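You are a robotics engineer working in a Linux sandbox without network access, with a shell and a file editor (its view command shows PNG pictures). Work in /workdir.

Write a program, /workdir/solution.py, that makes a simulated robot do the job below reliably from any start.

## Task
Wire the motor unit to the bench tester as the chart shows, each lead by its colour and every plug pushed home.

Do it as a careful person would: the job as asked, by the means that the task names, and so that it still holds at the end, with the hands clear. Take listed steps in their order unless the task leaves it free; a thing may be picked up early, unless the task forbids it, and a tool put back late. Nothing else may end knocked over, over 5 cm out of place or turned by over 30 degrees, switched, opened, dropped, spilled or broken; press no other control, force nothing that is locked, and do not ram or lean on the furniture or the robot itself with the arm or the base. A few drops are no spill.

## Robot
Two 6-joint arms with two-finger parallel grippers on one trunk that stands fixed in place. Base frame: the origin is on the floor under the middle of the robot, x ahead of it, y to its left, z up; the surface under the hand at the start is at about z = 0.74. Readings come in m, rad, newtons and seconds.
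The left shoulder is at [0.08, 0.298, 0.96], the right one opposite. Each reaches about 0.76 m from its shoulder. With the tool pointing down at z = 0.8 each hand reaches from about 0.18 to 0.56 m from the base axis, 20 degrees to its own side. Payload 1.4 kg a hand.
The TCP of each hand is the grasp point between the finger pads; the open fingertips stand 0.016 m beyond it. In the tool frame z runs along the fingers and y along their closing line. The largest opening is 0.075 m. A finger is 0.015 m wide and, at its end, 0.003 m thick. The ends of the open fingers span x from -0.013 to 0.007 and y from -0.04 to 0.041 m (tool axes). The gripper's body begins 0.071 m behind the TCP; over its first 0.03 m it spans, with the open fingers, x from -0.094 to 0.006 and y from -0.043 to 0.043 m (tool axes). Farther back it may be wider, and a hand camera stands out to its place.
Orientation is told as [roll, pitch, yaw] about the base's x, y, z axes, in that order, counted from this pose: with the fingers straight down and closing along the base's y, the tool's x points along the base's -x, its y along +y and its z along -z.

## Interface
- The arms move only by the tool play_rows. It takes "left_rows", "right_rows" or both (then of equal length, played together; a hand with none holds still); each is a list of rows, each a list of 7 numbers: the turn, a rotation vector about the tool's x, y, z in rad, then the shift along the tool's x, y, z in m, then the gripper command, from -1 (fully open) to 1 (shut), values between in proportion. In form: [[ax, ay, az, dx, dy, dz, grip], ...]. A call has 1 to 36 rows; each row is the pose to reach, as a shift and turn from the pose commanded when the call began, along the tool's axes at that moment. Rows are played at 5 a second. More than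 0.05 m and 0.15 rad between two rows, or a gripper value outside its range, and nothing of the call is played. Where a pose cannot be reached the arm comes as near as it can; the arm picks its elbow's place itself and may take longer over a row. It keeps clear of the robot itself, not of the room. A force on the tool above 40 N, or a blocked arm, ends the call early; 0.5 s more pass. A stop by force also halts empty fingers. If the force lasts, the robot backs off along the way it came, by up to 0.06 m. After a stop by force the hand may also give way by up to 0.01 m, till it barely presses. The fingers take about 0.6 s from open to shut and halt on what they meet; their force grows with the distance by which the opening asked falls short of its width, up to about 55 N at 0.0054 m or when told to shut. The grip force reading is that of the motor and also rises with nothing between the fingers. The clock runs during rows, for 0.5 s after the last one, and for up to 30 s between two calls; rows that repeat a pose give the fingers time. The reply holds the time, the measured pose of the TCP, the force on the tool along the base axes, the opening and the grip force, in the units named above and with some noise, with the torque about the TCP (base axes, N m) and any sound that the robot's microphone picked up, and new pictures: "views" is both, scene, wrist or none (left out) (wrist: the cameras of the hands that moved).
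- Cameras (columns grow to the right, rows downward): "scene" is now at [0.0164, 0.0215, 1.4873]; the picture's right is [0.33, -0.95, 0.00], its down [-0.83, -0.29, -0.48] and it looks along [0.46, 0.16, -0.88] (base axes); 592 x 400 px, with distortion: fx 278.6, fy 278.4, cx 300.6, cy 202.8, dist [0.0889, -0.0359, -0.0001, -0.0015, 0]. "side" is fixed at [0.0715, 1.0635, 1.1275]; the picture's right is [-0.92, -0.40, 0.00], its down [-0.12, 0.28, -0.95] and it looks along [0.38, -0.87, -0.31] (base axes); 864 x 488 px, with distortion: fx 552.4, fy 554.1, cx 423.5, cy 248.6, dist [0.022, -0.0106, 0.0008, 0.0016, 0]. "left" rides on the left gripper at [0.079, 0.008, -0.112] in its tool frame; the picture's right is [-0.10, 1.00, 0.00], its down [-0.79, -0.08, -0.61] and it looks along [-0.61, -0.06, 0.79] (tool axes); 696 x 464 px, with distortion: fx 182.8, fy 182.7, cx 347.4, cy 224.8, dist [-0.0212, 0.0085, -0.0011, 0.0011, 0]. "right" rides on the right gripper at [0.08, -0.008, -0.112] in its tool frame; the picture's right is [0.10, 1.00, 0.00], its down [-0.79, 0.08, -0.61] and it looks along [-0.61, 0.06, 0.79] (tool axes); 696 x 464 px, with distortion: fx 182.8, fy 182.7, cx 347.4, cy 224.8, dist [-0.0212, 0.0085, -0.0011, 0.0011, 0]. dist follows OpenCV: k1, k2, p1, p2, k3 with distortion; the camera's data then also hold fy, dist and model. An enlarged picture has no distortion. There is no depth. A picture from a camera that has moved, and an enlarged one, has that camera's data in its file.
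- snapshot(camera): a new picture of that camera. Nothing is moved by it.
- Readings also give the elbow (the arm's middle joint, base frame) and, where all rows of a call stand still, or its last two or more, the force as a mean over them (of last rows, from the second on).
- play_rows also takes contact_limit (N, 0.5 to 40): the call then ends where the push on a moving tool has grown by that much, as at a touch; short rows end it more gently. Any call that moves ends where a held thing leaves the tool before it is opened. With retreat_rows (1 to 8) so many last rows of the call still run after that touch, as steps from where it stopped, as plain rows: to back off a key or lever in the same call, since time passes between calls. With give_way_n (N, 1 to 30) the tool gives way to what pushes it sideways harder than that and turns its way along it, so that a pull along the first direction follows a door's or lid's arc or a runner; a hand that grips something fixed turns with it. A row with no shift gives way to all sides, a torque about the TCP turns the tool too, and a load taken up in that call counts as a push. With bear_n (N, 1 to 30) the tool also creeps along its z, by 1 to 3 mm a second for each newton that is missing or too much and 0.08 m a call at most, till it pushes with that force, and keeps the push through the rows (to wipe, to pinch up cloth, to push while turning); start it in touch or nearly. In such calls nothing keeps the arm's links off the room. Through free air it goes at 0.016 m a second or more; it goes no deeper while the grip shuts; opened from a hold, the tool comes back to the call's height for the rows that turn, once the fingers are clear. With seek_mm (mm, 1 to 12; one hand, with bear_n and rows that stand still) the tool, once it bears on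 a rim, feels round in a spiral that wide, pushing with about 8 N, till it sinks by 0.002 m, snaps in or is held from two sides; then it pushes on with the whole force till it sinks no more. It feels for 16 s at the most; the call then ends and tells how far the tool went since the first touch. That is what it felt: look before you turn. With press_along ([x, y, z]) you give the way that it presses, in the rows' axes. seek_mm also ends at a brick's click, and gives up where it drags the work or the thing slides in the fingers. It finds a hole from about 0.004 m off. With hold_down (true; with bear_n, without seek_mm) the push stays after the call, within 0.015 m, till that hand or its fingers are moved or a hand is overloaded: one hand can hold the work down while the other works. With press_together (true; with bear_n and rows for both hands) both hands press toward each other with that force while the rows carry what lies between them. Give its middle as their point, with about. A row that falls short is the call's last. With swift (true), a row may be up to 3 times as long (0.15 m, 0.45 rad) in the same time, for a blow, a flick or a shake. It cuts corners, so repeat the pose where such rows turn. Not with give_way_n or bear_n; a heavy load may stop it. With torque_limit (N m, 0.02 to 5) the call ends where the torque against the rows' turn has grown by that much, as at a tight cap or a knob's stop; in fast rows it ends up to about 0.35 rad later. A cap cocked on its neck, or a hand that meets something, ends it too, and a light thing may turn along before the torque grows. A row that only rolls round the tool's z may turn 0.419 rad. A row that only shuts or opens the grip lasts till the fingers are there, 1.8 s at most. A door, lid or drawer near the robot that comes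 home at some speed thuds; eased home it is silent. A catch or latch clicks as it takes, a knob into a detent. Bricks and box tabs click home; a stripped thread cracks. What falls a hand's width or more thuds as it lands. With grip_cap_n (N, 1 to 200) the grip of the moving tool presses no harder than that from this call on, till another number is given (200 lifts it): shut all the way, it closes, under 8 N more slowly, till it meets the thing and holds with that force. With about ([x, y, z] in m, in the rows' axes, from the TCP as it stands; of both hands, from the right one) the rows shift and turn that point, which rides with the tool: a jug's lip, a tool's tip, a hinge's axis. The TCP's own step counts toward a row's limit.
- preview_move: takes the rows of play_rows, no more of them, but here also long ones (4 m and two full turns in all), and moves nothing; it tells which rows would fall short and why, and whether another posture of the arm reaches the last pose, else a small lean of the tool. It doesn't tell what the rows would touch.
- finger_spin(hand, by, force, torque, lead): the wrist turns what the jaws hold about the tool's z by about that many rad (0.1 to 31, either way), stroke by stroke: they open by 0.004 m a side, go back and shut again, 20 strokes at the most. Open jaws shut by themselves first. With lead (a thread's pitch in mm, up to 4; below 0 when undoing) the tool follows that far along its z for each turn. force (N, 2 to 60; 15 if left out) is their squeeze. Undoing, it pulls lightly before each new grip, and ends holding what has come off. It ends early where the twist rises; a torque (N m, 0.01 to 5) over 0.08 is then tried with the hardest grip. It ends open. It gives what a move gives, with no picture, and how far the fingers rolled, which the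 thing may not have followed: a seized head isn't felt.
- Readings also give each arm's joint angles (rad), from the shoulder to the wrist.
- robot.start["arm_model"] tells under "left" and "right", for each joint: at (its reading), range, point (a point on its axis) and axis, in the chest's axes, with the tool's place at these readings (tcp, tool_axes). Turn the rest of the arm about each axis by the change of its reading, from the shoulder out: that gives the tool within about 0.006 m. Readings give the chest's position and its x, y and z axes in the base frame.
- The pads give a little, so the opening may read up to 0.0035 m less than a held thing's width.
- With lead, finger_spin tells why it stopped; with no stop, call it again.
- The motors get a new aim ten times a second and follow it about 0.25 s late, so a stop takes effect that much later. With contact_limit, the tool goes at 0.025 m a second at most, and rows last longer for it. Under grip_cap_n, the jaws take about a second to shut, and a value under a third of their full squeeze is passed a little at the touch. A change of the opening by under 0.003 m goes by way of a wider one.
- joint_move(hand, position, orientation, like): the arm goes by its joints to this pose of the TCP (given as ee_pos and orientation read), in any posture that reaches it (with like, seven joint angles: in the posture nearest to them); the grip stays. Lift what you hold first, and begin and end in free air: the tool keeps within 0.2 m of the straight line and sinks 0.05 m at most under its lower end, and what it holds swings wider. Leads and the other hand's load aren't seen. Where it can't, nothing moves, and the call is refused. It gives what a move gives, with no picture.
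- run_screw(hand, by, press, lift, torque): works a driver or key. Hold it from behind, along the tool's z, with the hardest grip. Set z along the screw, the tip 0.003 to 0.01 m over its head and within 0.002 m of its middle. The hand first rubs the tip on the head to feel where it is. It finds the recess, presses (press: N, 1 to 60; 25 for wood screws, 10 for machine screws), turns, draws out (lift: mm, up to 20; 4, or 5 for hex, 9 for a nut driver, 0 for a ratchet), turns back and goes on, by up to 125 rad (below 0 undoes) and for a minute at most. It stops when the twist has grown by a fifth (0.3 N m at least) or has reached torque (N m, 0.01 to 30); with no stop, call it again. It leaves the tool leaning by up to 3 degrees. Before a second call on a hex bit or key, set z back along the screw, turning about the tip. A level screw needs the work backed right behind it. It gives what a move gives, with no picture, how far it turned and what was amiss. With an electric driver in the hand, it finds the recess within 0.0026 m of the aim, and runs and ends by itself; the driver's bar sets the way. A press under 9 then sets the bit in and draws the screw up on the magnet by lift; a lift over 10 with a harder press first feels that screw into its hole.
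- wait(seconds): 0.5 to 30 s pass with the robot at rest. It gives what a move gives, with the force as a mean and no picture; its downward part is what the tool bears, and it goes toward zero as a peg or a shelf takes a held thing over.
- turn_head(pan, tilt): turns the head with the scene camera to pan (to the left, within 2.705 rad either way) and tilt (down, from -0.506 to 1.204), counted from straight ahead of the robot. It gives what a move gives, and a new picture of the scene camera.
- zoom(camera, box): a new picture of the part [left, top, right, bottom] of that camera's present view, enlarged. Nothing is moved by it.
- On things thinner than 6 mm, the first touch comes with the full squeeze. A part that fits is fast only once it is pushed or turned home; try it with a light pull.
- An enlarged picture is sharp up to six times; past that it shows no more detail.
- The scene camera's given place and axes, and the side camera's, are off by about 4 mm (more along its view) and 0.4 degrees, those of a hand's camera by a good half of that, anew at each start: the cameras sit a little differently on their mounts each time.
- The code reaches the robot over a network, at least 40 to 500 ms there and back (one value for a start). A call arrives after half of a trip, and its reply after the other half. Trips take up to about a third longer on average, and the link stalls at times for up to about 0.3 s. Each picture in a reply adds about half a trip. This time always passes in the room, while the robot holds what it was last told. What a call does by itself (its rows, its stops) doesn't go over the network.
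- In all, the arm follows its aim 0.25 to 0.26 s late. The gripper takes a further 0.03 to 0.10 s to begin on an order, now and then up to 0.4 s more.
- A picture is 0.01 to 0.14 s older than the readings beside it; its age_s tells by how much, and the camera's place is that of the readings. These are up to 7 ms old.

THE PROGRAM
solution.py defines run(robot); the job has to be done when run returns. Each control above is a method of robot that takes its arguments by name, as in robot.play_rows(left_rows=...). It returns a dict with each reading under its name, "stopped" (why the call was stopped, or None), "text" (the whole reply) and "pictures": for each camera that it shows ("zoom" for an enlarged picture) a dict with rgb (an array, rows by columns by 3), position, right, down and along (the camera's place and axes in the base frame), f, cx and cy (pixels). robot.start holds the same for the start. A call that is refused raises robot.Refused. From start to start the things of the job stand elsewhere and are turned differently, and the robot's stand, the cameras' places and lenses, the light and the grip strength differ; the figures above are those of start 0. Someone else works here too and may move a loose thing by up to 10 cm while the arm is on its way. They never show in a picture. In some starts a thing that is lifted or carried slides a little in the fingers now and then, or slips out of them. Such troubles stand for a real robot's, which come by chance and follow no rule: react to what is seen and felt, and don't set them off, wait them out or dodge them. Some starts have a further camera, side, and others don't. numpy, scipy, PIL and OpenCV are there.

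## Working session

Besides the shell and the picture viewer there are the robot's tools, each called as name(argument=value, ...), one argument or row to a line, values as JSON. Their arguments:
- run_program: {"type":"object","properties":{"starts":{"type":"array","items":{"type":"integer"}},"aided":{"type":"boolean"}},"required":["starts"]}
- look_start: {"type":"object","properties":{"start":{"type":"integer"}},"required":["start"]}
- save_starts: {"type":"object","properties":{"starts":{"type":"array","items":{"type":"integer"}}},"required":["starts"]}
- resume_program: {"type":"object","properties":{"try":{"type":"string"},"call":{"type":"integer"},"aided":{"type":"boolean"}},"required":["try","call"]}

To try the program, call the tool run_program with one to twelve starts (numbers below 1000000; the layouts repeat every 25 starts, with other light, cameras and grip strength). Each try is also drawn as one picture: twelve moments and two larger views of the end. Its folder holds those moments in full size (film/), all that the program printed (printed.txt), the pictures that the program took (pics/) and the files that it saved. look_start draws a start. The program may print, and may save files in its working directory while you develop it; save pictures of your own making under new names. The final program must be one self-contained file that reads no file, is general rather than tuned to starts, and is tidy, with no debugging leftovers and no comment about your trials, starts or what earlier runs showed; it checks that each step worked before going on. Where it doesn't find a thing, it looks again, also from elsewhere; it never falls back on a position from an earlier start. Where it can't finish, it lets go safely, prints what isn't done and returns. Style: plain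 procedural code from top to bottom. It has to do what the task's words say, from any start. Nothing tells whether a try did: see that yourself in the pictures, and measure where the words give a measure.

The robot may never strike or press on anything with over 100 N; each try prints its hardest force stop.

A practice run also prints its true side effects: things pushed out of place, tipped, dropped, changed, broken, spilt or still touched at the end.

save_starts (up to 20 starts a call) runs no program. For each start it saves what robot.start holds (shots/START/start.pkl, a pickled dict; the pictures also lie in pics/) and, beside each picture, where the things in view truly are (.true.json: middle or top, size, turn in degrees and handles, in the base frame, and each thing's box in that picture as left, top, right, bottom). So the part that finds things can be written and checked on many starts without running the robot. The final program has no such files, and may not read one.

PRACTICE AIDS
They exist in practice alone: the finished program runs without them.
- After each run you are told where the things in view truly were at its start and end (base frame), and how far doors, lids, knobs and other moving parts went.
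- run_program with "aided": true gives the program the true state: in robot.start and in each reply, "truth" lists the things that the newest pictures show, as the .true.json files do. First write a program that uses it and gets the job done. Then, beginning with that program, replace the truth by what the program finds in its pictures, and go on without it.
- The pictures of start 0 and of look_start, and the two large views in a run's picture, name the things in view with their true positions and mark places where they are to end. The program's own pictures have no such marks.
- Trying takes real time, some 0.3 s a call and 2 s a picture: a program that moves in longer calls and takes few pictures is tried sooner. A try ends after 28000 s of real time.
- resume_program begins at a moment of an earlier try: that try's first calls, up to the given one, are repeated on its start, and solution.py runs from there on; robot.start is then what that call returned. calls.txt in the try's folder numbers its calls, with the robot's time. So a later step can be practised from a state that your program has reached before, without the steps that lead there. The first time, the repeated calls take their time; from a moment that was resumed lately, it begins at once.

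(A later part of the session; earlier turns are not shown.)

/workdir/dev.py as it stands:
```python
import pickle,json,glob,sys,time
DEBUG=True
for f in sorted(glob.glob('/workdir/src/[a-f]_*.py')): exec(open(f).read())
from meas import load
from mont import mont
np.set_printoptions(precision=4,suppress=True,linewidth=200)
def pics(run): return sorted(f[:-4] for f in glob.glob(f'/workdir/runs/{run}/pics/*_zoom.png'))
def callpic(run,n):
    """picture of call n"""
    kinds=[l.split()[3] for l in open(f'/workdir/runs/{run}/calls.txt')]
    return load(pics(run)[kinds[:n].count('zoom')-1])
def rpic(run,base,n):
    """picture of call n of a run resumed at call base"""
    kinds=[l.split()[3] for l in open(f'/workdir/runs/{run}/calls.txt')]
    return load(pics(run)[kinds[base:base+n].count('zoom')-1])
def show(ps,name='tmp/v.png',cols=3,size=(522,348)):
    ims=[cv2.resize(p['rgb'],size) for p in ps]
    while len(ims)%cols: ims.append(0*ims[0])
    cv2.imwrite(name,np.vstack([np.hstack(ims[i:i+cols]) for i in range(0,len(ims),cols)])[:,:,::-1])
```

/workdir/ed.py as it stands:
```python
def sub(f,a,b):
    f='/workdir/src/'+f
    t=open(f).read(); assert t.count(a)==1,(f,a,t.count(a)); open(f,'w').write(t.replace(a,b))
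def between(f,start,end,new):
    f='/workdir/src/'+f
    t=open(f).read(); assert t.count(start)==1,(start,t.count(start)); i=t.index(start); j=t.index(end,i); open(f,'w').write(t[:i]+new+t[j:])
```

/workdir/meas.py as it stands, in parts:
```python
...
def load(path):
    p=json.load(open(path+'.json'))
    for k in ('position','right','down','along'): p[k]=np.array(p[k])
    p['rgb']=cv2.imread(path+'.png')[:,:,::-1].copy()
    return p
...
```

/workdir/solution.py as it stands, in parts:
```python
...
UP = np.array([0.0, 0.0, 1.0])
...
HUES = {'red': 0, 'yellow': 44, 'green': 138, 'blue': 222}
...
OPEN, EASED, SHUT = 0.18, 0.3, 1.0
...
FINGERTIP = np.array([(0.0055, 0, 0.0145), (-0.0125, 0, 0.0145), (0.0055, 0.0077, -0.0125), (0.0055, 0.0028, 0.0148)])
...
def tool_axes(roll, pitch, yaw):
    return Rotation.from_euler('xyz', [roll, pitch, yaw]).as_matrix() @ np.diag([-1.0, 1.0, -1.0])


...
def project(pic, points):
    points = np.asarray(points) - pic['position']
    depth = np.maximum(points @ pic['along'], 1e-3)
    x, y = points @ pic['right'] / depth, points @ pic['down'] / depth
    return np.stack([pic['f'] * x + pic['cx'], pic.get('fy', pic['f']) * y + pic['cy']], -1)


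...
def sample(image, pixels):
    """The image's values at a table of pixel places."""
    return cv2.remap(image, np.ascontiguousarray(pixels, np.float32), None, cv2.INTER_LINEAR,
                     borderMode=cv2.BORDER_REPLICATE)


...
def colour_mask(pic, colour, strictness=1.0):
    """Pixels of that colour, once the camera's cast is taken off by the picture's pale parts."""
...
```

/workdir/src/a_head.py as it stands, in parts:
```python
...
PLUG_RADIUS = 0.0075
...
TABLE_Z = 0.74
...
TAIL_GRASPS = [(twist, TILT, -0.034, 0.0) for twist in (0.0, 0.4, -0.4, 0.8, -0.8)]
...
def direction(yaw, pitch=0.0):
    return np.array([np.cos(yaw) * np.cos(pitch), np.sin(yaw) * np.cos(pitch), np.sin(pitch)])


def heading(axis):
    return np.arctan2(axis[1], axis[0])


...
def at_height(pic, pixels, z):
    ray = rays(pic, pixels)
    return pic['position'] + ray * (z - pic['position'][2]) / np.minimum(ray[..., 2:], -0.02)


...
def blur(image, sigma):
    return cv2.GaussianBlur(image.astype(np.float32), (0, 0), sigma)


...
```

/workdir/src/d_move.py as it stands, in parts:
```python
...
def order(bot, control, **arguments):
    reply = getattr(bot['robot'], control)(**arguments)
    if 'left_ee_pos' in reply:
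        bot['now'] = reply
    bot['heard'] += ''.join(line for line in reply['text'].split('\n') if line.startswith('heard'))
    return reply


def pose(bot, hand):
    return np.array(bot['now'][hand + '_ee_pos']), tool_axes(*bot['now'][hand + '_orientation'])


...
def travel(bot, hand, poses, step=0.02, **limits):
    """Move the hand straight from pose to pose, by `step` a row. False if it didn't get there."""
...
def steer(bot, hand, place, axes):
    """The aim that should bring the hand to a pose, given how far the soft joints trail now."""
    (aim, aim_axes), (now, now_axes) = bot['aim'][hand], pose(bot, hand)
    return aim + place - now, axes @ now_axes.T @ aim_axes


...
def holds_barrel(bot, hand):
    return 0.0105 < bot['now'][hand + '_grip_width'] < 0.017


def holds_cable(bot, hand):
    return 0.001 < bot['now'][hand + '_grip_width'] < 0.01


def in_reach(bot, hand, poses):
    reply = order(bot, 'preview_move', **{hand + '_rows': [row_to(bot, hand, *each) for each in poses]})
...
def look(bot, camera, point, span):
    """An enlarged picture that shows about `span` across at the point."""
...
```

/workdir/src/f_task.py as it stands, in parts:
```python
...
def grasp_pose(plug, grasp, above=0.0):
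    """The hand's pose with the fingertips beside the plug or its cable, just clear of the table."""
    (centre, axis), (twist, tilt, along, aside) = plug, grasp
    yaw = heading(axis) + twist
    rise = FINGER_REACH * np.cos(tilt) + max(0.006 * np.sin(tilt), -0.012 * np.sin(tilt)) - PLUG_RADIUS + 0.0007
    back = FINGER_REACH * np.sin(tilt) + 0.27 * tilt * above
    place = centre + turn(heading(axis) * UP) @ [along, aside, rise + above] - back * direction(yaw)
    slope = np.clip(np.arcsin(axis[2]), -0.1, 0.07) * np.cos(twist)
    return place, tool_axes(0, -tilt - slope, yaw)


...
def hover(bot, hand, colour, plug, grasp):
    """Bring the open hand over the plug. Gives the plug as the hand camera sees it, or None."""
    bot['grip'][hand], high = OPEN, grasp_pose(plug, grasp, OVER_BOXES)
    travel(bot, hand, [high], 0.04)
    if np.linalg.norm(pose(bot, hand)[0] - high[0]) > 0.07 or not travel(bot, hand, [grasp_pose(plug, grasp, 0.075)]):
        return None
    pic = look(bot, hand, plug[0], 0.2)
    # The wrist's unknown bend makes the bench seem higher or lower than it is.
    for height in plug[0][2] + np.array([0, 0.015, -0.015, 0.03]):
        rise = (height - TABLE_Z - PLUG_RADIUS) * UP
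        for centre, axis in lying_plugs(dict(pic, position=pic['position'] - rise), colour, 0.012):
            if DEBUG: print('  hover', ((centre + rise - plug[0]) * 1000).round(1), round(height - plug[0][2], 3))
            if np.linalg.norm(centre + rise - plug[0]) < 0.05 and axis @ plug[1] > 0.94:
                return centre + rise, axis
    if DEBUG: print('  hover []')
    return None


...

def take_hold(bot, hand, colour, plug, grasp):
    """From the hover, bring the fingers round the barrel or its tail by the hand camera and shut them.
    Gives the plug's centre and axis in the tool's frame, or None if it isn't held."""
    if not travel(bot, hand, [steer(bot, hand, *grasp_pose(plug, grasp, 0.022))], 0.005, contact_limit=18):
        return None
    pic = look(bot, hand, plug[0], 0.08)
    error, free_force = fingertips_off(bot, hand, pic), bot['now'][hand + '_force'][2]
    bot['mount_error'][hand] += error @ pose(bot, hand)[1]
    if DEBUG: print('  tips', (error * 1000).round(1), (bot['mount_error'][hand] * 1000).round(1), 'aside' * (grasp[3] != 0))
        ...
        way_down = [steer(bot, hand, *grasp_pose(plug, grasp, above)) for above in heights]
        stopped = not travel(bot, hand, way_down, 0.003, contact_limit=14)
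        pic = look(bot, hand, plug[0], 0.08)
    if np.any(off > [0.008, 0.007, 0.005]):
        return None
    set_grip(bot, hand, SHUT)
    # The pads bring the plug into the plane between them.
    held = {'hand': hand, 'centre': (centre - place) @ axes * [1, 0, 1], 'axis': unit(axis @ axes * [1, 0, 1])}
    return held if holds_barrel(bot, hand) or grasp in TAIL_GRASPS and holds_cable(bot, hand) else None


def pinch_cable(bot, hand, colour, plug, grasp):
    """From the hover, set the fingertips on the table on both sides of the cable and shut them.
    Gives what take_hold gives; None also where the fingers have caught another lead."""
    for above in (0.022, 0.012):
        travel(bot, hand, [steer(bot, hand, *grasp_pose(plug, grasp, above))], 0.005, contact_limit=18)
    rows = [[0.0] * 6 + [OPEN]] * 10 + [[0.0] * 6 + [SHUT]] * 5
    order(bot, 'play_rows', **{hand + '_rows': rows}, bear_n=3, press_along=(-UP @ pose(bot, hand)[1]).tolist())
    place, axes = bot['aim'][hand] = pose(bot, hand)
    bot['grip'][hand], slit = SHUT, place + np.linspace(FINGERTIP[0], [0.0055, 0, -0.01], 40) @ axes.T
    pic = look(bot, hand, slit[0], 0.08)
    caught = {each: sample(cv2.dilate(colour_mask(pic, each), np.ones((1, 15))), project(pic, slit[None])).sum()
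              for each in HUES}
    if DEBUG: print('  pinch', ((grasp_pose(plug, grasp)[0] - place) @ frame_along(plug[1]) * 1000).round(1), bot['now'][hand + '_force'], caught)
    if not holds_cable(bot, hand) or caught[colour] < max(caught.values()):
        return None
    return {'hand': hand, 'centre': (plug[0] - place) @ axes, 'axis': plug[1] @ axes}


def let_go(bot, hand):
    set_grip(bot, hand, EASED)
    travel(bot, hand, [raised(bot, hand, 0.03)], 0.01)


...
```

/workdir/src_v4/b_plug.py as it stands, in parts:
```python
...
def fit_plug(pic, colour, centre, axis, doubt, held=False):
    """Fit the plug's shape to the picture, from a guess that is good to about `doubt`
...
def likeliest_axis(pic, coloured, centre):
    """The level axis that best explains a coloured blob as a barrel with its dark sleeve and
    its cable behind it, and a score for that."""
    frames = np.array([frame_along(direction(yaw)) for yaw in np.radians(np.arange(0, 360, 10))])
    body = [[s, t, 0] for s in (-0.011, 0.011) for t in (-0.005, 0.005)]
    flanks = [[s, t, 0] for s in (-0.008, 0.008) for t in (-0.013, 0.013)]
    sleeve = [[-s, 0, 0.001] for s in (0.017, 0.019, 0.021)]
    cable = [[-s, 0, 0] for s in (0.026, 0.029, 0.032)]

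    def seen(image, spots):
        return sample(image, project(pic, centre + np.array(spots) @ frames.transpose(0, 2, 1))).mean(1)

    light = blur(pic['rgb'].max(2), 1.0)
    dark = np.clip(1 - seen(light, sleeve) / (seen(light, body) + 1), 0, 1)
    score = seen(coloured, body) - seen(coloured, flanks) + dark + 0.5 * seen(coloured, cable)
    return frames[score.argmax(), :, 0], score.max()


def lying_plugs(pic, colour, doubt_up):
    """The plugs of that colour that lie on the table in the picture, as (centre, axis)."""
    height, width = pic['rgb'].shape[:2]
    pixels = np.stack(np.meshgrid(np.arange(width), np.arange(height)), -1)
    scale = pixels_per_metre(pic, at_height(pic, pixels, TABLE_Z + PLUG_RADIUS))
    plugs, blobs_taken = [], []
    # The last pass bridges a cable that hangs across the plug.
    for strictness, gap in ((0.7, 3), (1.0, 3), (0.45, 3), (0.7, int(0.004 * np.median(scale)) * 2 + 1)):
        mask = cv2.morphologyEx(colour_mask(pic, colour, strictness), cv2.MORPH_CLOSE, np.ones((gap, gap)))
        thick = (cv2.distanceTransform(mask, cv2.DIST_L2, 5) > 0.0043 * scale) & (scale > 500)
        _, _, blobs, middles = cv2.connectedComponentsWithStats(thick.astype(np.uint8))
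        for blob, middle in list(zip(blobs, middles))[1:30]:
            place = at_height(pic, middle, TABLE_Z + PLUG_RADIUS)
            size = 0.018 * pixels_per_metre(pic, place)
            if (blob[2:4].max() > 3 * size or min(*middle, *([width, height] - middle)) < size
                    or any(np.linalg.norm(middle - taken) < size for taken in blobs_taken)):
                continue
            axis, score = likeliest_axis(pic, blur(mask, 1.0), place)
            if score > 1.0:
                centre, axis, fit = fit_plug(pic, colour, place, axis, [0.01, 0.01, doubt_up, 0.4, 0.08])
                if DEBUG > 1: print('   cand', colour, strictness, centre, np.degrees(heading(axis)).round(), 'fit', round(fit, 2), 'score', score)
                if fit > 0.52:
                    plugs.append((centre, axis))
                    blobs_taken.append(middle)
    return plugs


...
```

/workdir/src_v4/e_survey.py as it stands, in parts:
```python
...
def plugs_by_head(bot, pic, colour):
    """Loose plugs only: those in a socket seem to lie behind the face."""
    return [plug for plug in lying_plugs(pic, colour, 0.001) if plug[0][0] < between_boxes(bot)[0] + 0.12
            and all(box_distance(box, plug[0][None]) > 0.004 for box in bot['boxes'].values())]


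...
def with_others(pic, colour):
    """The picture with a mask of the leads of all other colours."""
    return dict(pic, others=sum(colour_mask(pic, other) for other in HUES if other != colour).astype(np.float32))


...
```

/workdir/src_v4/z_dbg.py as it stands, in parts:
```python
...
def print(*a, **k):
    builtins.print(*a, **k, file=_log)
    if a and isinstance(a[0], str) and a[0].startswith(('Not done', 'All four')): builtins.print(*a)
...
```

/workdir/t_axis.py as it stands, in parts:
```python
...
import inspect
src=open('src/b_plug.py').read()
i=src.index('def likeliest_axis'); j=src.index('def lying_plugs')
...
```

```bash
cd /workdir && cp src/b_plug.py tmp/b_plug_old.py && python3 - <<'EOF'
exec(open('ed.py').read())
sub('b_plug.py',"""    return frames[score.argmax(), :, 0], score.max()
""","""    # In doubt, the plug points away from the robot.
    best = np.argmax(score + 0.15 * frames[:, 0, 0])
    return frames[best, :, 0], score[best]
""")
between('b_plug.py',"            axis, score = likeliest_axis(","    return plugs",'''            level, score = likeliest_axis(pic, blur(mask, 1.0), place)
            # A bent cable can hold a plug nose down.
            for pitch in (0.0, -0.35) if score > 1.0 else ():
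                guess = at_height(pic, middle, TABLE_Z + PLUG_RADIUS - 0.012 * pitch), direction(heading(level), pitch)
                centre, axis, fit = fit_plug(pic, colour, *guess, [0.01, 0.01, doubt_up, 0.4, 0.08])
                if DEBUG > 1: print('   cand', colour, strictness, pitch, centre, np.degrees([heading(axis), np.arcsin(axis[2])]).round(), 'fit', round(fit, 2), 'score', score)
                if fit > 0.52 - 0.3 * pitch:
                    plugs.append((centre, axis))
                    blobs_taken.append(middle)
                    break
''')
EOF
cat > t_nose.py <<'EOF'
exec(open('dev.py').read())
DEBUG=2
kinds=[l.split()[3] for l in open('/workdir/runs/028_start1017/calls.txt')]
P=lambda n: load(pics('028_start1017')[kinds[302:306+n].count('zoom')-1])
for n,c,d in ((7,'red',1e-3),(100,'red',1e-3),(208,'yellow',1e-3),(172,'yellow',1e-3),(177,'yellow',.012),(212,'yellow',.012),(220,'yellow',.012),(228,'yellow',.012)):
    print(n,c); print([(a,np.degrees(heading(b)).round()) for a,b in lying_plugs(P(n),c,d)])
EOF
python3 t_nose.py
```

```text
7 red
   cand red 0.7 0.0 [0.556  0.2413 0.7476] [-60.  -2.] fit 1.0 score 1.6307778
[(array([0.556 , 0.2413, 0.7476]), np.float64(-60.0))]
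100 red
   cand red 0.7 0.0 [0.5364 0.2642 0.7475] [27. -0.] fit 0.72 score 1.3387419
[(array([0.5364, 0.2642, 0.7475]), np.float64(27.0))]
208 yellow
   cand yellow 0.7 0.0 [0.4339 0.4701 0.7474] [ 46. -17.] fit 0.88 score 1.1450554
[(array([0.4339, 0.4701, 0.7474]), np.float64(46.0))]
172 yellow
   cand yellow 0.7 0.0 [0.4486 0.4343 0.7475] [80. -3.] fit 0.67 score 1.874534
   cand yellow 0.7 0.0 [0.4393 0.1731 0.7475] [86.  0.] fit 0.28 score 1.4146955
   cand yellow 0.7 -0.35 [0.4407 0.1661 0.7522] [ 81. -19.] fit 0.32 score 1.4146955
[(array([0.4486, 0.4343, 0.7475]), np.float64(80.0))]
177 yellow
   cand yellow 0.7 0.0 [0.4368 0.4276 0.746 ] [66. -7.] fit 0.42 score 1.0750905
   cand yellow 0.7 -0.35 [0.4355 0.4248 0.7458] [ 70. -22.] fit 0.87 score 1.0750905
[(array([0.4355, 0.4248, 0.7458]), np.float64(70.0))]
212 yellow
   cand yellow 0.7 0.0 [0.4164 0.4502 0.7431] [31. -0.] fit 0.29 score 1.0532664
   cand yellow 0.7 -0.35 [0.4256 0.4549 0.7402] [ 47. -27.] fit 0.88 score 1.0532664
[(array([0.4256, 0.4549, 0.7402]), np.float64(47.0))]
220 yellow
   cand yellow 0.7 0.0 [0.4212 0.4523 0.7402] [48. -2.] fit 0.35 score 1.1444252
   cand yellow 0.7 -0.35 [0.4242 0.4556 0.7417] [ 47. -27.] fit 0.87 score 1.1444252
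[(array([0.4242, 0.4556, 0.7417]), np.float64(47.0))]
228 yellow
   cand yellow 0.7 0.0 [0.4211 0.4482 0.7448] [48. -3.] fit 0.47 score 1.4457636
   cand yellow 0.7 -0.35 [0.4226 0.45   0.7449] [ 46. -27.] fit 0.84 score 1.4457636
[(array([0.4226, 0.45  , 0.7449]), np.float64(46.0))]
```

```bash
cd /workdir && python3 - <<'EOF'
exec(open('ed.py').read())
sub('d_move.py',"""def holds_cable(bot, hand):
    return 0.001 < bot['now'][hand + '_grip_width'] < 0.01


""","")
sub('f_task.py',"""    yaw = heading(axis) + twist
""","""    yaw, tilt = heading(axis) + twist, tilt + np.clip(np.arcsin(axis[2]), -0.5, 0.07) * np.cos(twist)
""")
sub('f_task.py',"""    slope = np.clip(np.arcsin(axis[2]), -0.1, 0.07) * np.cos(twist)
    return place, tool_axes(0, -tilt - slope, yaw)
""","""    return place, tool_axes(0, -tilt, yaw)
""")
sub('f_task.py',"< 0.05 and axis @ plug[1] > 0.94:","< 0.05 and np.cos(heading(axis) - heading(plug[1])) > 0.94:")
sub('f_task.py',"def take_hold(",'''def holds_cable(bot, hand, colour):
    """Whether the shut fingers have the cable of that colour between them, and no other."""
    place, axes = pose(bot, hand)
    slit = place + np.linspace(FINGERTIP[0], [0.0055, 0, -0.025], 60) @ axes.T
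    pic = look(bot, hand, slit[20], 0.08)
    caught = [each for each in HUES
              if sample(cv2.dilate(colour_mask(pic, each), np.ones((1, 15))), project(pic, slit[None])).sum() > 3]
    if DEBUG: print('  pinch', bot['now'][hand + '_force'], caught)
    return 0.001 < bot['now'][hand + '_grip_width'] < 0.01 and caught == [colour]


def take_hold(''')
sub('f_task.py',"    return held if holds_barrel(bot, hand) or grasp in TAIL_GRASPS and holds_cable(bot, hand) else None\n",
"""    is_held = holds_cable(bot, hand, colour) if grasp in TAIL_GRASPS else holds_barrel(bot, hand)
    return held if is_held else None
""")
between('f_task.py',"    Gives what take_hold gives; None also","def let_go(",'''    Gives what take_hold gives."""
    for above in (0.022, 0.012):
        travel(bot, hand, [steer(bot, hand, *grasp_pose(plug, grasp, above))], 0.005, contact_limit=18)
    rows = [[0.0] * 6 + [OPEN]] * 10 + [[0.0] * 6 + [SHUT]] * 5
    order(bot, 'play_rows', **{hand + '_rows': rows}, bear_n=3, press_along=(-UP @ pose(bot, hand)[1]).tolist())
    place, axes = bot['aim'][hand] = pose(bot, hand)
    bot['grip'][hand], held = SHUT, {'hand': hand, 'centre': (plug[0] - place) @ axes, 'axis': plug[1] @ axes}
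    return held if holds_cable(bot, hand, colour) else None


''')
EOF
./build.sh resume_run.py; awk 'length>120 && !/DEBUG/ && !/^BLOB|^ARM/' solution.py | cut -c1-150
cat > t_slit.py <<'EOF'
exec(open('dev.py').read())
kinds=[l.split()[3] for l in open('/workdir/runs/028_start1017/calls.txt')]
P=lambda n: load(pics('028_start1017')[kinds[302:306+n].count('zoom')-1])
ps=[P(16),P(125),callpic('024_start1005',218),callpic('024_start1016',222),callpic('024_start1017',166),callpic('026_start1030',202)]
show(ps)
EOF
python3 t_slit.py
```

```text
1276 solution.py
    extra = [l for l in reply['text'].split('\n') if not l.startswith(('time', 'left_', 'right_', 'chest', 'head ', 'stops so', 'every row', 'left joi
```

View /workdir/tmp/v.png

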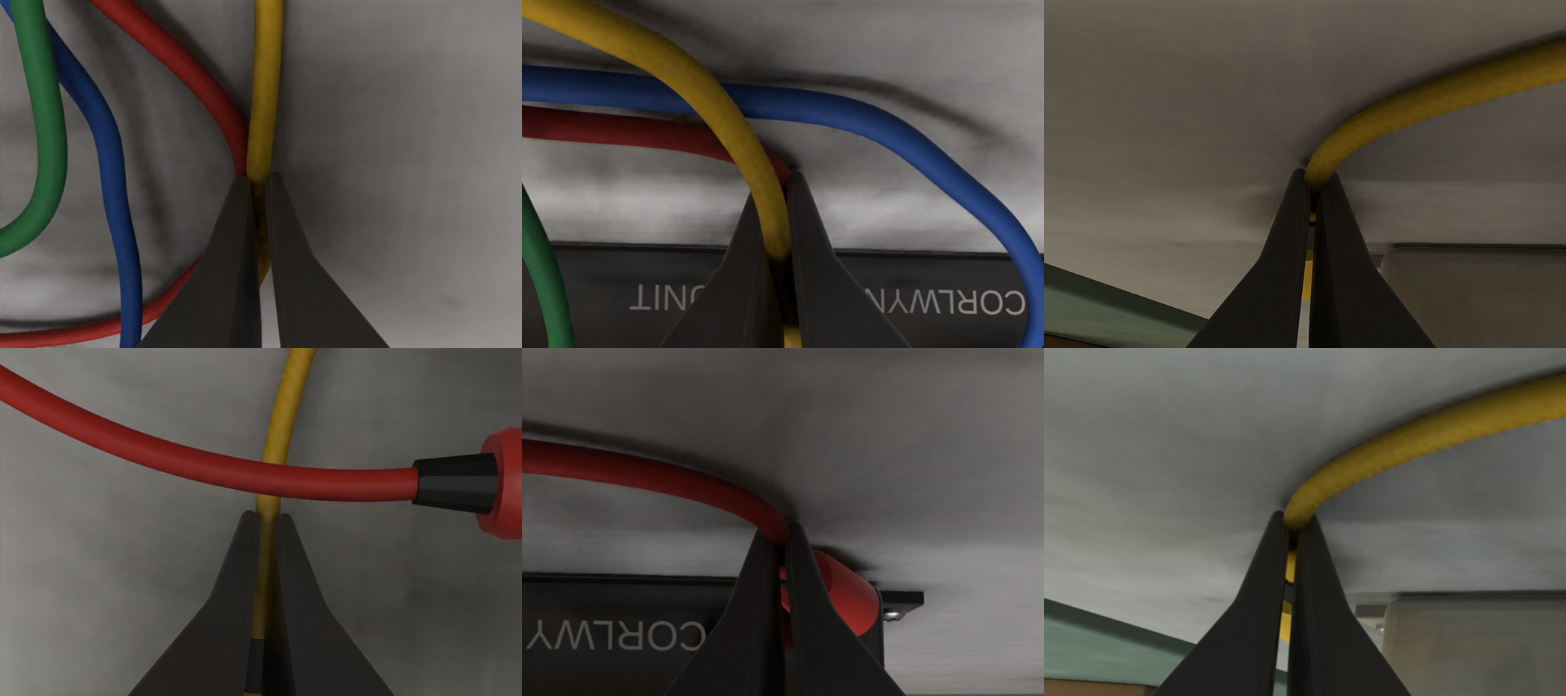

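```bash
cd /workdir && python3 - <<'EOF'
exec(open('ed.py').read())
between('f_task.py','    """Whether the shut fingers have the cable','def take_hold(','''    """Whether the shut fingers have a cable between them, and none of another colour."""
    place, axes = pose(bot, hand)
    slit = place + np.linspace(FINGERTIP[0], [0.0055, 0, -0.025], 60) @ axes.T
    pic = with_others(look(bot, hand, slit[20], 0.08), colour)
    wrong = sample(cv2.dilate(pic['others'], np.ones((1, 15))), project(pic, slit[None])).sum()
    if DEBUG: print('  pinch', bot['now'][hand + '_force'], wrong)
    return 0.001 < bot['now'][hand + '_grip_width'] < 0.01 and wrong < 4


''')
EOF
./build.sh resume_run.py
```

```text
1275 solution.py
```

resume_program(
  try="022_start1017",
  call=302,
)

```text
start 1017: the program ran to its end; ended at 927 s after 312 calls; force stops 0; side effects: none; picture: runs/029_start1017/film.png
truly, at the start (base frame, m): red lead middle [0.465, 0.018, 0.743]; red plug middle [0.543, 0.351, 0.748], turned -68.0 degrees; red plug middle [0.48, -0.359, 0.747], turned -166.0 degrees; blue lead middle [0.346, 0.009, 0.743]; blue plug middle [0.365, 0.383, 0.747], turned -26.0 degrees; blue plug middle [0.386, -0.364, 0.747], turned -150.0 degrees; yellow lead middle [0.506, 0.002, 0.743]; yellow plug middle [0.53, 0.376, 0.747], turned -27.0 degrees; yellow plug middle [0.54, -0.371, 0.747], turned -151.0 degrees; green lead middle [0.43, 0.1, 0.743]; green plug middle [0.524, 0.461, 0.747], turned -25.0 degrees; green plug middle [0.415, -0.271, 0.747], turned -164.0 degrees; outlet guard middle [0.405, 0.62, 0.77], turned -90.0 degrees; new impeller middle [0.53, 0.59, 0.752], turned -80.0 degrees
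truly, at the end (base frame, m): red lead middle [0.424, 0.005, 0.747]; red plug middle [0.544, 0.322, 0.747], turned -69.0 degrees; red plug middle [0.55, -0.245, 0.781], turned -91.0 degrees; blue lead middle [0.404, 0.03, 0.754]; blue plug middle [0.551, 0.283, 0.781], turned -90.0 degrees; blue plug middle [0.552, -0.148, 0.782], turned -90.0 degrees; yellow lead middle [0.435, -0.046, 0.751]; yellow plug middle [0.551, 0.235, 0.782], turned -87.0 degrees; yellow plug middle [0.551, -0.292, 0.781], turned -90.0 degrees; green lead middle [0.402, -0.025, 0.754]; green plug middle [0.551, 0.188, 0.782], turned -89.0 degrees; green plug middle [0.551, -0.197, 0.782], turned -89.0 degrees; outlet guard middle [0.405, 0.62, 0.77], turned -90.0 degrees
Not done: the red plug is not home in socket 1 from the left of the motor unit
```

```bash
cd /workdir && grep -v 'face \|preview\|gaps\|^  *[0-9. ]*\]$\|held\|tip \[\|None left\|None right' runs/029_start1017/log.txt | awk '/^=== .*CABLE/{c=$0;next} /grasp is/{if(c)print c;c=""} {print}' | cut -c1-150 | head -200
```

```text
  #4   #5 check motor unit green home [-0.   0.7  0. ] 0.88
check motor unit yellow home [ 0.  -0.2  0. ] 0.87
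check motor unit blue home [ 0.6 -0.1  0. ] 0.87
check motor unit red out [0. 0. 0.] 0.0
  #6 check tester blue home [0.5 0.1 0. ] 0.86
check tester green home [-0.3 -0.   0. ] 0.87
check tester red home [ 0.  -0.1  0. ] 0.84
check tester yellow out [0. 0. 0.] 0.0
  #7 found motor unit red [0.5562 0.2414 0.7476] -60.0 clutter 0.062
=== 439 s motor unit red try 1  left
=== 439 s motor unit red try 1 CABLE dist 0.121 left
  grasp is left [ 1.756  0.3   -0.09  -0.078]
  #11   hover [-11.5  -8.4 -14.2] 0.0
  #16   pinch [-2.0, -0.2, 6.2] 36.0
  width 0.003 55.6 [-2.0, -0.2, 6.2] WRONG
  #20 found motor unit red [0.5553 0.2472 0.7475] -56.0 clutter 0.096
=== 464 s motor unit red try 2  left
=== 464 s motor unit red try 2 CABLE dist 0.131 left
  grasp is left [ 2.138  0.3   -0.089 -0.095]
  #25   hover [-12.2  -9.3 -14. ] 0.0
  #30   pinch [-0.8, -0.2, 1.8] 0.0
  width 0.0 42.3 [-0.8, -0.2, 1.8] WRONG
  #34 found motor unit red [0.5557 0.2458 0.7476] 122.0 clutter 0.056
=== 487 s motor unit red try 3 CABLE dist 0.124 left
  grasp is left [-1.241  0.3    0.089  0.085]
  #38   hover [-11.6  -8.9 -14.6] 0.0
  hover [-13.6 -10.2 -12.5] 0.015
  hover [ -9.9  -8.6 -16.3] -0.015
  hover []
  width 0.031 0.0 [-1.0, 0.2, 1.4] WRONG
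  #42 found motor unit red [0.5557 0.2458 0.7476] 123.0 clutter 0.057
=== 502 s motor unit red try 4 CABLE dist 0.120 left
  grasp is left [-1.408  0.3    0.091  0.077]
  #46   hover [-12.   -8.4 -14.3] 0.0
  hover [-12.9 -11.  -12.6] 0.015
  hover [-11.2  -8.4 -15.1] -0.015
  hover []
  width 0.031 0.0 [-0.9, -0.1, 1.8] WRONG
  #50 found tester yellow [ 0.5331 -0.255   0.7475] -46.0 clutter 0.097
=== 517 s tester yellow try 1  right
  grasp is right [ 0.4    0.75  -0.034  0.   ]
  #54   hover [ -2.4 -15.4  -8.6] 0.0
  #57   tips [-1.2 -1.9 -0.6] [ 0.6 -2.3  0.3] 
  grasp [  8.6   3.4 -21.2] [-49.8  -2.2] fit 0.72 F [-2.9, -0.5, 1.8]
  #59   grasp [ 0.8  0.5 -1.5] [-51.9  -1.2] fit 0.44 F [-6.3, -0.2, 7.1]
  #61   pinch [-4.2, -0.3, 5.2] 13.28125
  width 0.0027 56.1 [-4.2, -0.3, 5.2] WRONG
  #65 found tester yellow [ 0.5426 -0.243   0.7475] -28.0 clutter 0.091
=== 541 s tester yellow try 2  right
  grasp is right [ 0.     0.75  -0.034  0.   ]
  #69   hover [-13.3  -7.1   1.5] 0.0
  #72   tips [0. 0. 0.] [ 0.6 -2.3  0.3] 
  grasp [ 19.5  -0.8 -28.1] [-30.5  -3.1] fit 0.73 F [-0.8, 0.2, 1.8]
  #74   grasp [ 4.2 -0.  -1.6] [-30.8  -1.6] fit 0.46 F [-4.1, -0.9, 3.0]
  #76   grasp [ 4.5 -0.2 -1.8] [-30.9  -1.5] fit 0.52 F [-6.7, 1.5, 12.8]
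  #78   pinch [-7.2, 2.5, 8.4] 22.0
  width 0.0024 56.0 [-7.2, 2.5, 8.4] WRONG
  #82 found tester yellow [ 0.5432 -0.2456  0.7475] -31.0 clutter 0.106
=== 568 s tester yellow try 3  right
  grasp is right [ 0.4    0.75  -0.034  0.   ]
  #86   hover [ -2.3 -12.6  -8.7] 0.0
  #89   tips [0. 0. 0.] [ 0.6 -2.3  0.3] 
  grasp [  9.    0.9 -21.4] [-34.   -2.5] fit 0.72 F [-3.1, -0.4, 1.8]
  ! 90 play_rows stopped in row 11 (right hand): the force on the tool changed by as much as was asked; the commanded pose now lies on the row's line,
  #91   grasp [ 5.4 -0.2 -3.2] [-30.   -3.7] fit 0.36 F [-1.9, 0.7, 2.8]
  #93   pinch [-1.9, -0.7, 1.9] 17.058594
  width 0.0026 55.8 [-1.9, -0.7, 1.9] WRONG
  #97 found tester yellow [ 0.5436 -0.2482  0.7475] -24.0 clutter 0.11
  grasp is right [ 0.8    0.75  -0.034  0.   ]
  #101   hover [ -6.  -10.2  -8.8] 0.0
  #104   tips [0. 0. 0.] [ 0.6 -2.3  0.3] 
  grasp [  7.9   0.8 -22.3] [-27.5  -3.9] fit 0.82 F [-3.2, -0.6, 2.4]
  #106   grasp [-3.7 -4.  -7.2] [-27.6  -3.9] fit 0.69 F [-4.2, -0.7, 9.9]
  width 0.0306 0.0 [-4.2, -0.7, 9.9] WRONG
  #110 check motor unit green home [-0.   0.7  0. ] 0.87
check motor unit yellow home [0.4 0.5 0. ] 0.88
check motor unit blue home [ 0.4 -0.3  0. ] 0.86
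check motor unit red out [0. 0. 0.] 0.0
  #111 check tester blue home [0.5 0.1 0. ] 0.84
check tester green home [-0.8 -0.   0. ] 0.86
check tester red home [-1.5  0.4  0. ] 0.84
check tester yellow out [0. 0. 0.] 0.0
  #112 found motor unit red [0.5552 0.2456 0.7475] -56.0 clutter 0.079
=== 613 s motor unit red try 5 CABLE dist 0.121 left
  grasp is left [ 1.805  0.75  -0.089 -0.078]
  #116   hover []
  width 0.031 0.1 [-1.1, -0.7, 2.0] WRONG
  #120 found motor unit red [0.5552 0.2456 0.7475] -56.0 clutter 0.079
=== 630 s motor unit red try 6 CABLE dist 0.122 left
  grasp is left [ 2.016  0.3   -0.089 -0.082]
  #125   hover [-12.2  -9.6 -13.9] 0.0
  #130   pinch [-1.1, -0.8, 5.8] 51.96875
  width 0.0027 56.5 [-1.1, -0.8, 5.8] WRONG
  #134 found motor unit red [0.5545 0.2466 0.7475] -54.0 clutter 0.081
=== 653 s motor unit red try 7 CABLE dist 0.124 left
  grasp is left [ 1.816  0.    -0.093 -0.081]
  #138   hover [-14.4 -14.5 -11.2] 0.0
  hover [-15.5 -14.9  -9.7] 0.015
  #143   pinch [-2.6, 0.1, 5.9] 60.0
  width 0.0035 56.1 [-2.6, 0.1, 5.9] WRONG
  #147 found motor unit red [0.553  0.2621 0.7475] -51.0 clutter 0.187
=== 677 s motor unit red try 8  left
=== 677 s motor unit red try 8 CABLE dist 0.037 left
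  grasp is left [ 0.77   0.75  -0.033  0.004]
  #151   hover [ -3.7 -12.  -15. ] 0.0
  #156   pinch [-0.1, 1.0, -0.1] 6.8125
  width 0.0024 56.0 [-0.1, 1.0, -0.1] WRONG
  #160 found tester yellow [ 0.5437 -0.255   0.7476] -18.0 clutter 0.099
  grasp is right [ 0.     0.75  -0.034  0.   ]
  #164   hover [ -0.7 -13.3  -7.6] 0.0
  #167   tips [-0.1 -0.1  0.5] [ 0.3 -2.4 -0.1] 
  grasp [ 10.5  -2.5 -22.9] [-22.6  -1.7] fit 0.88 F [-3.4, -0.4, 1.7]
  #169   grasp [-0.2 -1.6 -1.7] [-22.5  -1.7] fit 0.88 F [0.0, 1.2, 5.3]
  #171   grasp [-0.4 -1.7 -1.8] [-22.5  -1.8] fit 0.88 F [-8.4, 1.5, 9.7]
  #173   pinch [-2.6, 1.6, 2.9] 18.980469
  width 0.0029 55.9 [-2.6, 1.6, 2.9] WRONG
  #177 found tester yellow [ 0.5438 -0.2547  0.7475] -19.0 clutter 0.103
=== 726 s tester yellow try 6 CABLE dist 0.042 right
  grasp is right [ 0.112  0.75  -0.037  0.001]
  #181   hover [ -1.7 -12.7  -8.6] 0.0
  #186   pinch [-1.4, 0.8, 4.5] 13.199219
  width 0.0029 56.3 [-1.4, 0.8, 4.5] WRONG
  #190 found tester yellow [ 0.5404 -0.2635  0.7475] -26.0 clutter 0.08
  grasp is right [ 0.4    0.75  -0.034  0.   ]
  #194   hover [ -2.3 -12.6  -9.2] 0.0
  #197   tips [0. 0. 0.] [ 0.3 -2.4 -0.1] 
  grasp [ 10.3   0.  -22.9] [-29.5  -2.7] fit 0.74 F [-2.6, 0.0, 2.1]
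  #199   grasp [-2.4 -4.4 -6.1] [-29.3  -2.4] fit 0.47 F [-7.1, 0.0, 11.4]
  width 0.0307 0.1 [-7.1, 0.0, 11.4] WRONG
  #203 found tester yellow [ 0.5405 -0.2637  0.7476] -25.0 clutter 0.079
  grasp is right [ 0.8    0.75  -0.034  0.   ]
  #207   hover [ -5.8 -10.   -8.8] 0.0
  #210   tips [0. 0. 0.] [ 0.3 -2.4 -0.1] 
  grasp [ 10.5   1.2 -21.3] [-28.3  -3.8] fit 0.78 F [-0.9, -0.6, 1.6]
  #212   grasp [-0.4 -2.4 -3.5] [-27.9  -3.9] fit 0.59 F [-8.4, 0.0, 9.9]
  #214   pinch [-8.0, 1.8, 11.2] 37.4375
  width 0.0019 56.1 [-8.0, 1.8, 11.2] WRONG
  #218 check motor unit green home [0.  0.7 0. ] 0.88
check motor unit yellow home [ 0.3 -0.7  0. ] 0.82
check motor unit blue home [-0.3 -0.2  0. ] 0.85
check motor unit red out [0. 0. 0.] 0.0
  #219 check tester blue home [ 0.4 -0.   0. ] 0.84
check tester green home [-0.8 -0.1  0. ] 0.83
check tester red home [-1.9 -0.5  0. ] 0.84
check tester yellow out [0. 0. 0.] 0.0
  #220   #221 found motor unit red [0.5542 0.264  0.7491] -43.0 clutter 0.15
=== 796 s motor unit red try 9  left
=== 796 s motor unit red try 9 CABLE dist 0.074 left
  grasp is left [ 0.821  0.75  -0.068 -0.012]
  #225   hover [ -8.3 -10.5 -14.8] 0.0
  #230   pinch [-2.4, -0.6, 8.6] 0.0
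  width 0.0 38.3 [-2.4, -0.6, 8.6] WRONG
  #234   #235   #236   #237 found motor unit red [0.3892 0.8017 0.7505] 42.0 clutter 0.0
=== 821 s motor unit red try 10  left
  grasp is left [0.279 0.75  0.001 0.   ]
  #244   hover []
  width 0.031 0.1 [1.4, 0.7, 1.6] WRONG
  ! 247 play_rows left hand out of reach, approached as far as the arm can: row 2 (row 2: the arm can't take that pose from this posture; short by 0.0
  #249   #250   #251   #252   #253   #255   #256   #257   #258   #259   #261   #262   #263   #264   #265   #267 found tester yellow [ 0.5427 -0.2512  
=== 851 s tester yellow try 9 CABLE dist 0.078 right
  grasp is right [-0.555  0.3   -0.075  0.012]
  #271   hover [ -5.9 -18.4  -2.5] 0.0
  #276   pinch [-4.1, -0.3, 6.7] 0.0
  width 0.0026 55.8 [-4.1, -0.3, 6.7] 
  lay at [ 0.4658 -0.4092  0.7475] -40.0 1.0
  #283 found tester yellow [ 0.4545 -0.4212  0.7475] -48.0 clutter 0.0
=== 882 s tester yellow try 10  right
  grasp is right [0.    0.75  0.001 0.   ]
  #287   hover [  2.1 -15.5  -6.5] 0.0
  #290   tips [0. 0. 0.] [ 0.3 -2.4 -0.1] 
  grasp [  8.8  -0.1 -22.2] [-51.9  -1.2] fit 0.88 F [-3.3, 2.5, 1.0]
  #292   grasp [ 0.7  1.4 -1. ] [-52.   -1.1] fit 0.86 F [-6.8, 2.0, 5.8]
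  width 0.0126 56.1 [0.1, 1.0, 3.3] 
=== 898 s tester yellow try 10 carry
  ! 302 play_rows heard: snap
    home heard: snap [-16.9, 0.4, -2.7]
  #307 check motor unit green home [ 0.6  0.  -0. ] 0.88
check motor unit yellow home [-0.7 -1.5 -0. ] 0.88
check motor unit blue home [-0.2 -0.9 -0. ] 0.84
check motor unit red out [0. 0. 0.] 0.0
  #308 check tester blue home [ 0.4 -0.1  0. ] 0.84
check tester green home [-0.1 -0.6  0. ] 0.82
check tester red home [-1.8 -0.4  0. ] 0.82
check tester yellow home [-0.  -0.2  0. ] 0.83
Not done: the red plug is not home in socket 1 from the left of the motor unit
```

```bash
cd /workdir && python3 - <<'EOF'
exec(open('ed.py').read())
sub('b_plug.py',"def lying_plugs(pic, colour, doubt_up):","def lying_plugs(pic, colour, doubt_up, pitches):")
sub('b_plug.py',"""            # A bent cable can hold a plug nose down.
            for pitch in (0.0, -0.35) if score > 1.0 else ():
""","""            for pitch in pitches if score > 1.0 else []:
""")
sub('b_plug.py',"if fit > 0.52 - 0.3 * pitch:","if fit > 0.52:")
sub('e_survey.py',"lying_plugs(pic, colour, 0.001) if","lying_plugs(pic, colour, 0.001, [0.0]) if")
sub('f_task.py',"""    # The wrist's unknown bend makes the bench seem higher or lower than it is.
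""","""    # The wrist's unknown bend makes the bench seem higher or lower, and a bent cable can hold the plug nose down.
""")
sub('f_task.py',"pic['position'] - rise), colour, 0.012):","pic['position'] - rise), colour, 0.012, [0.0, -0.35]):")
EOF
./build.sh final; awk 'length>120' solution.py; ./build.sh
```

```text
1214 solution.py
1252 solution.py
```

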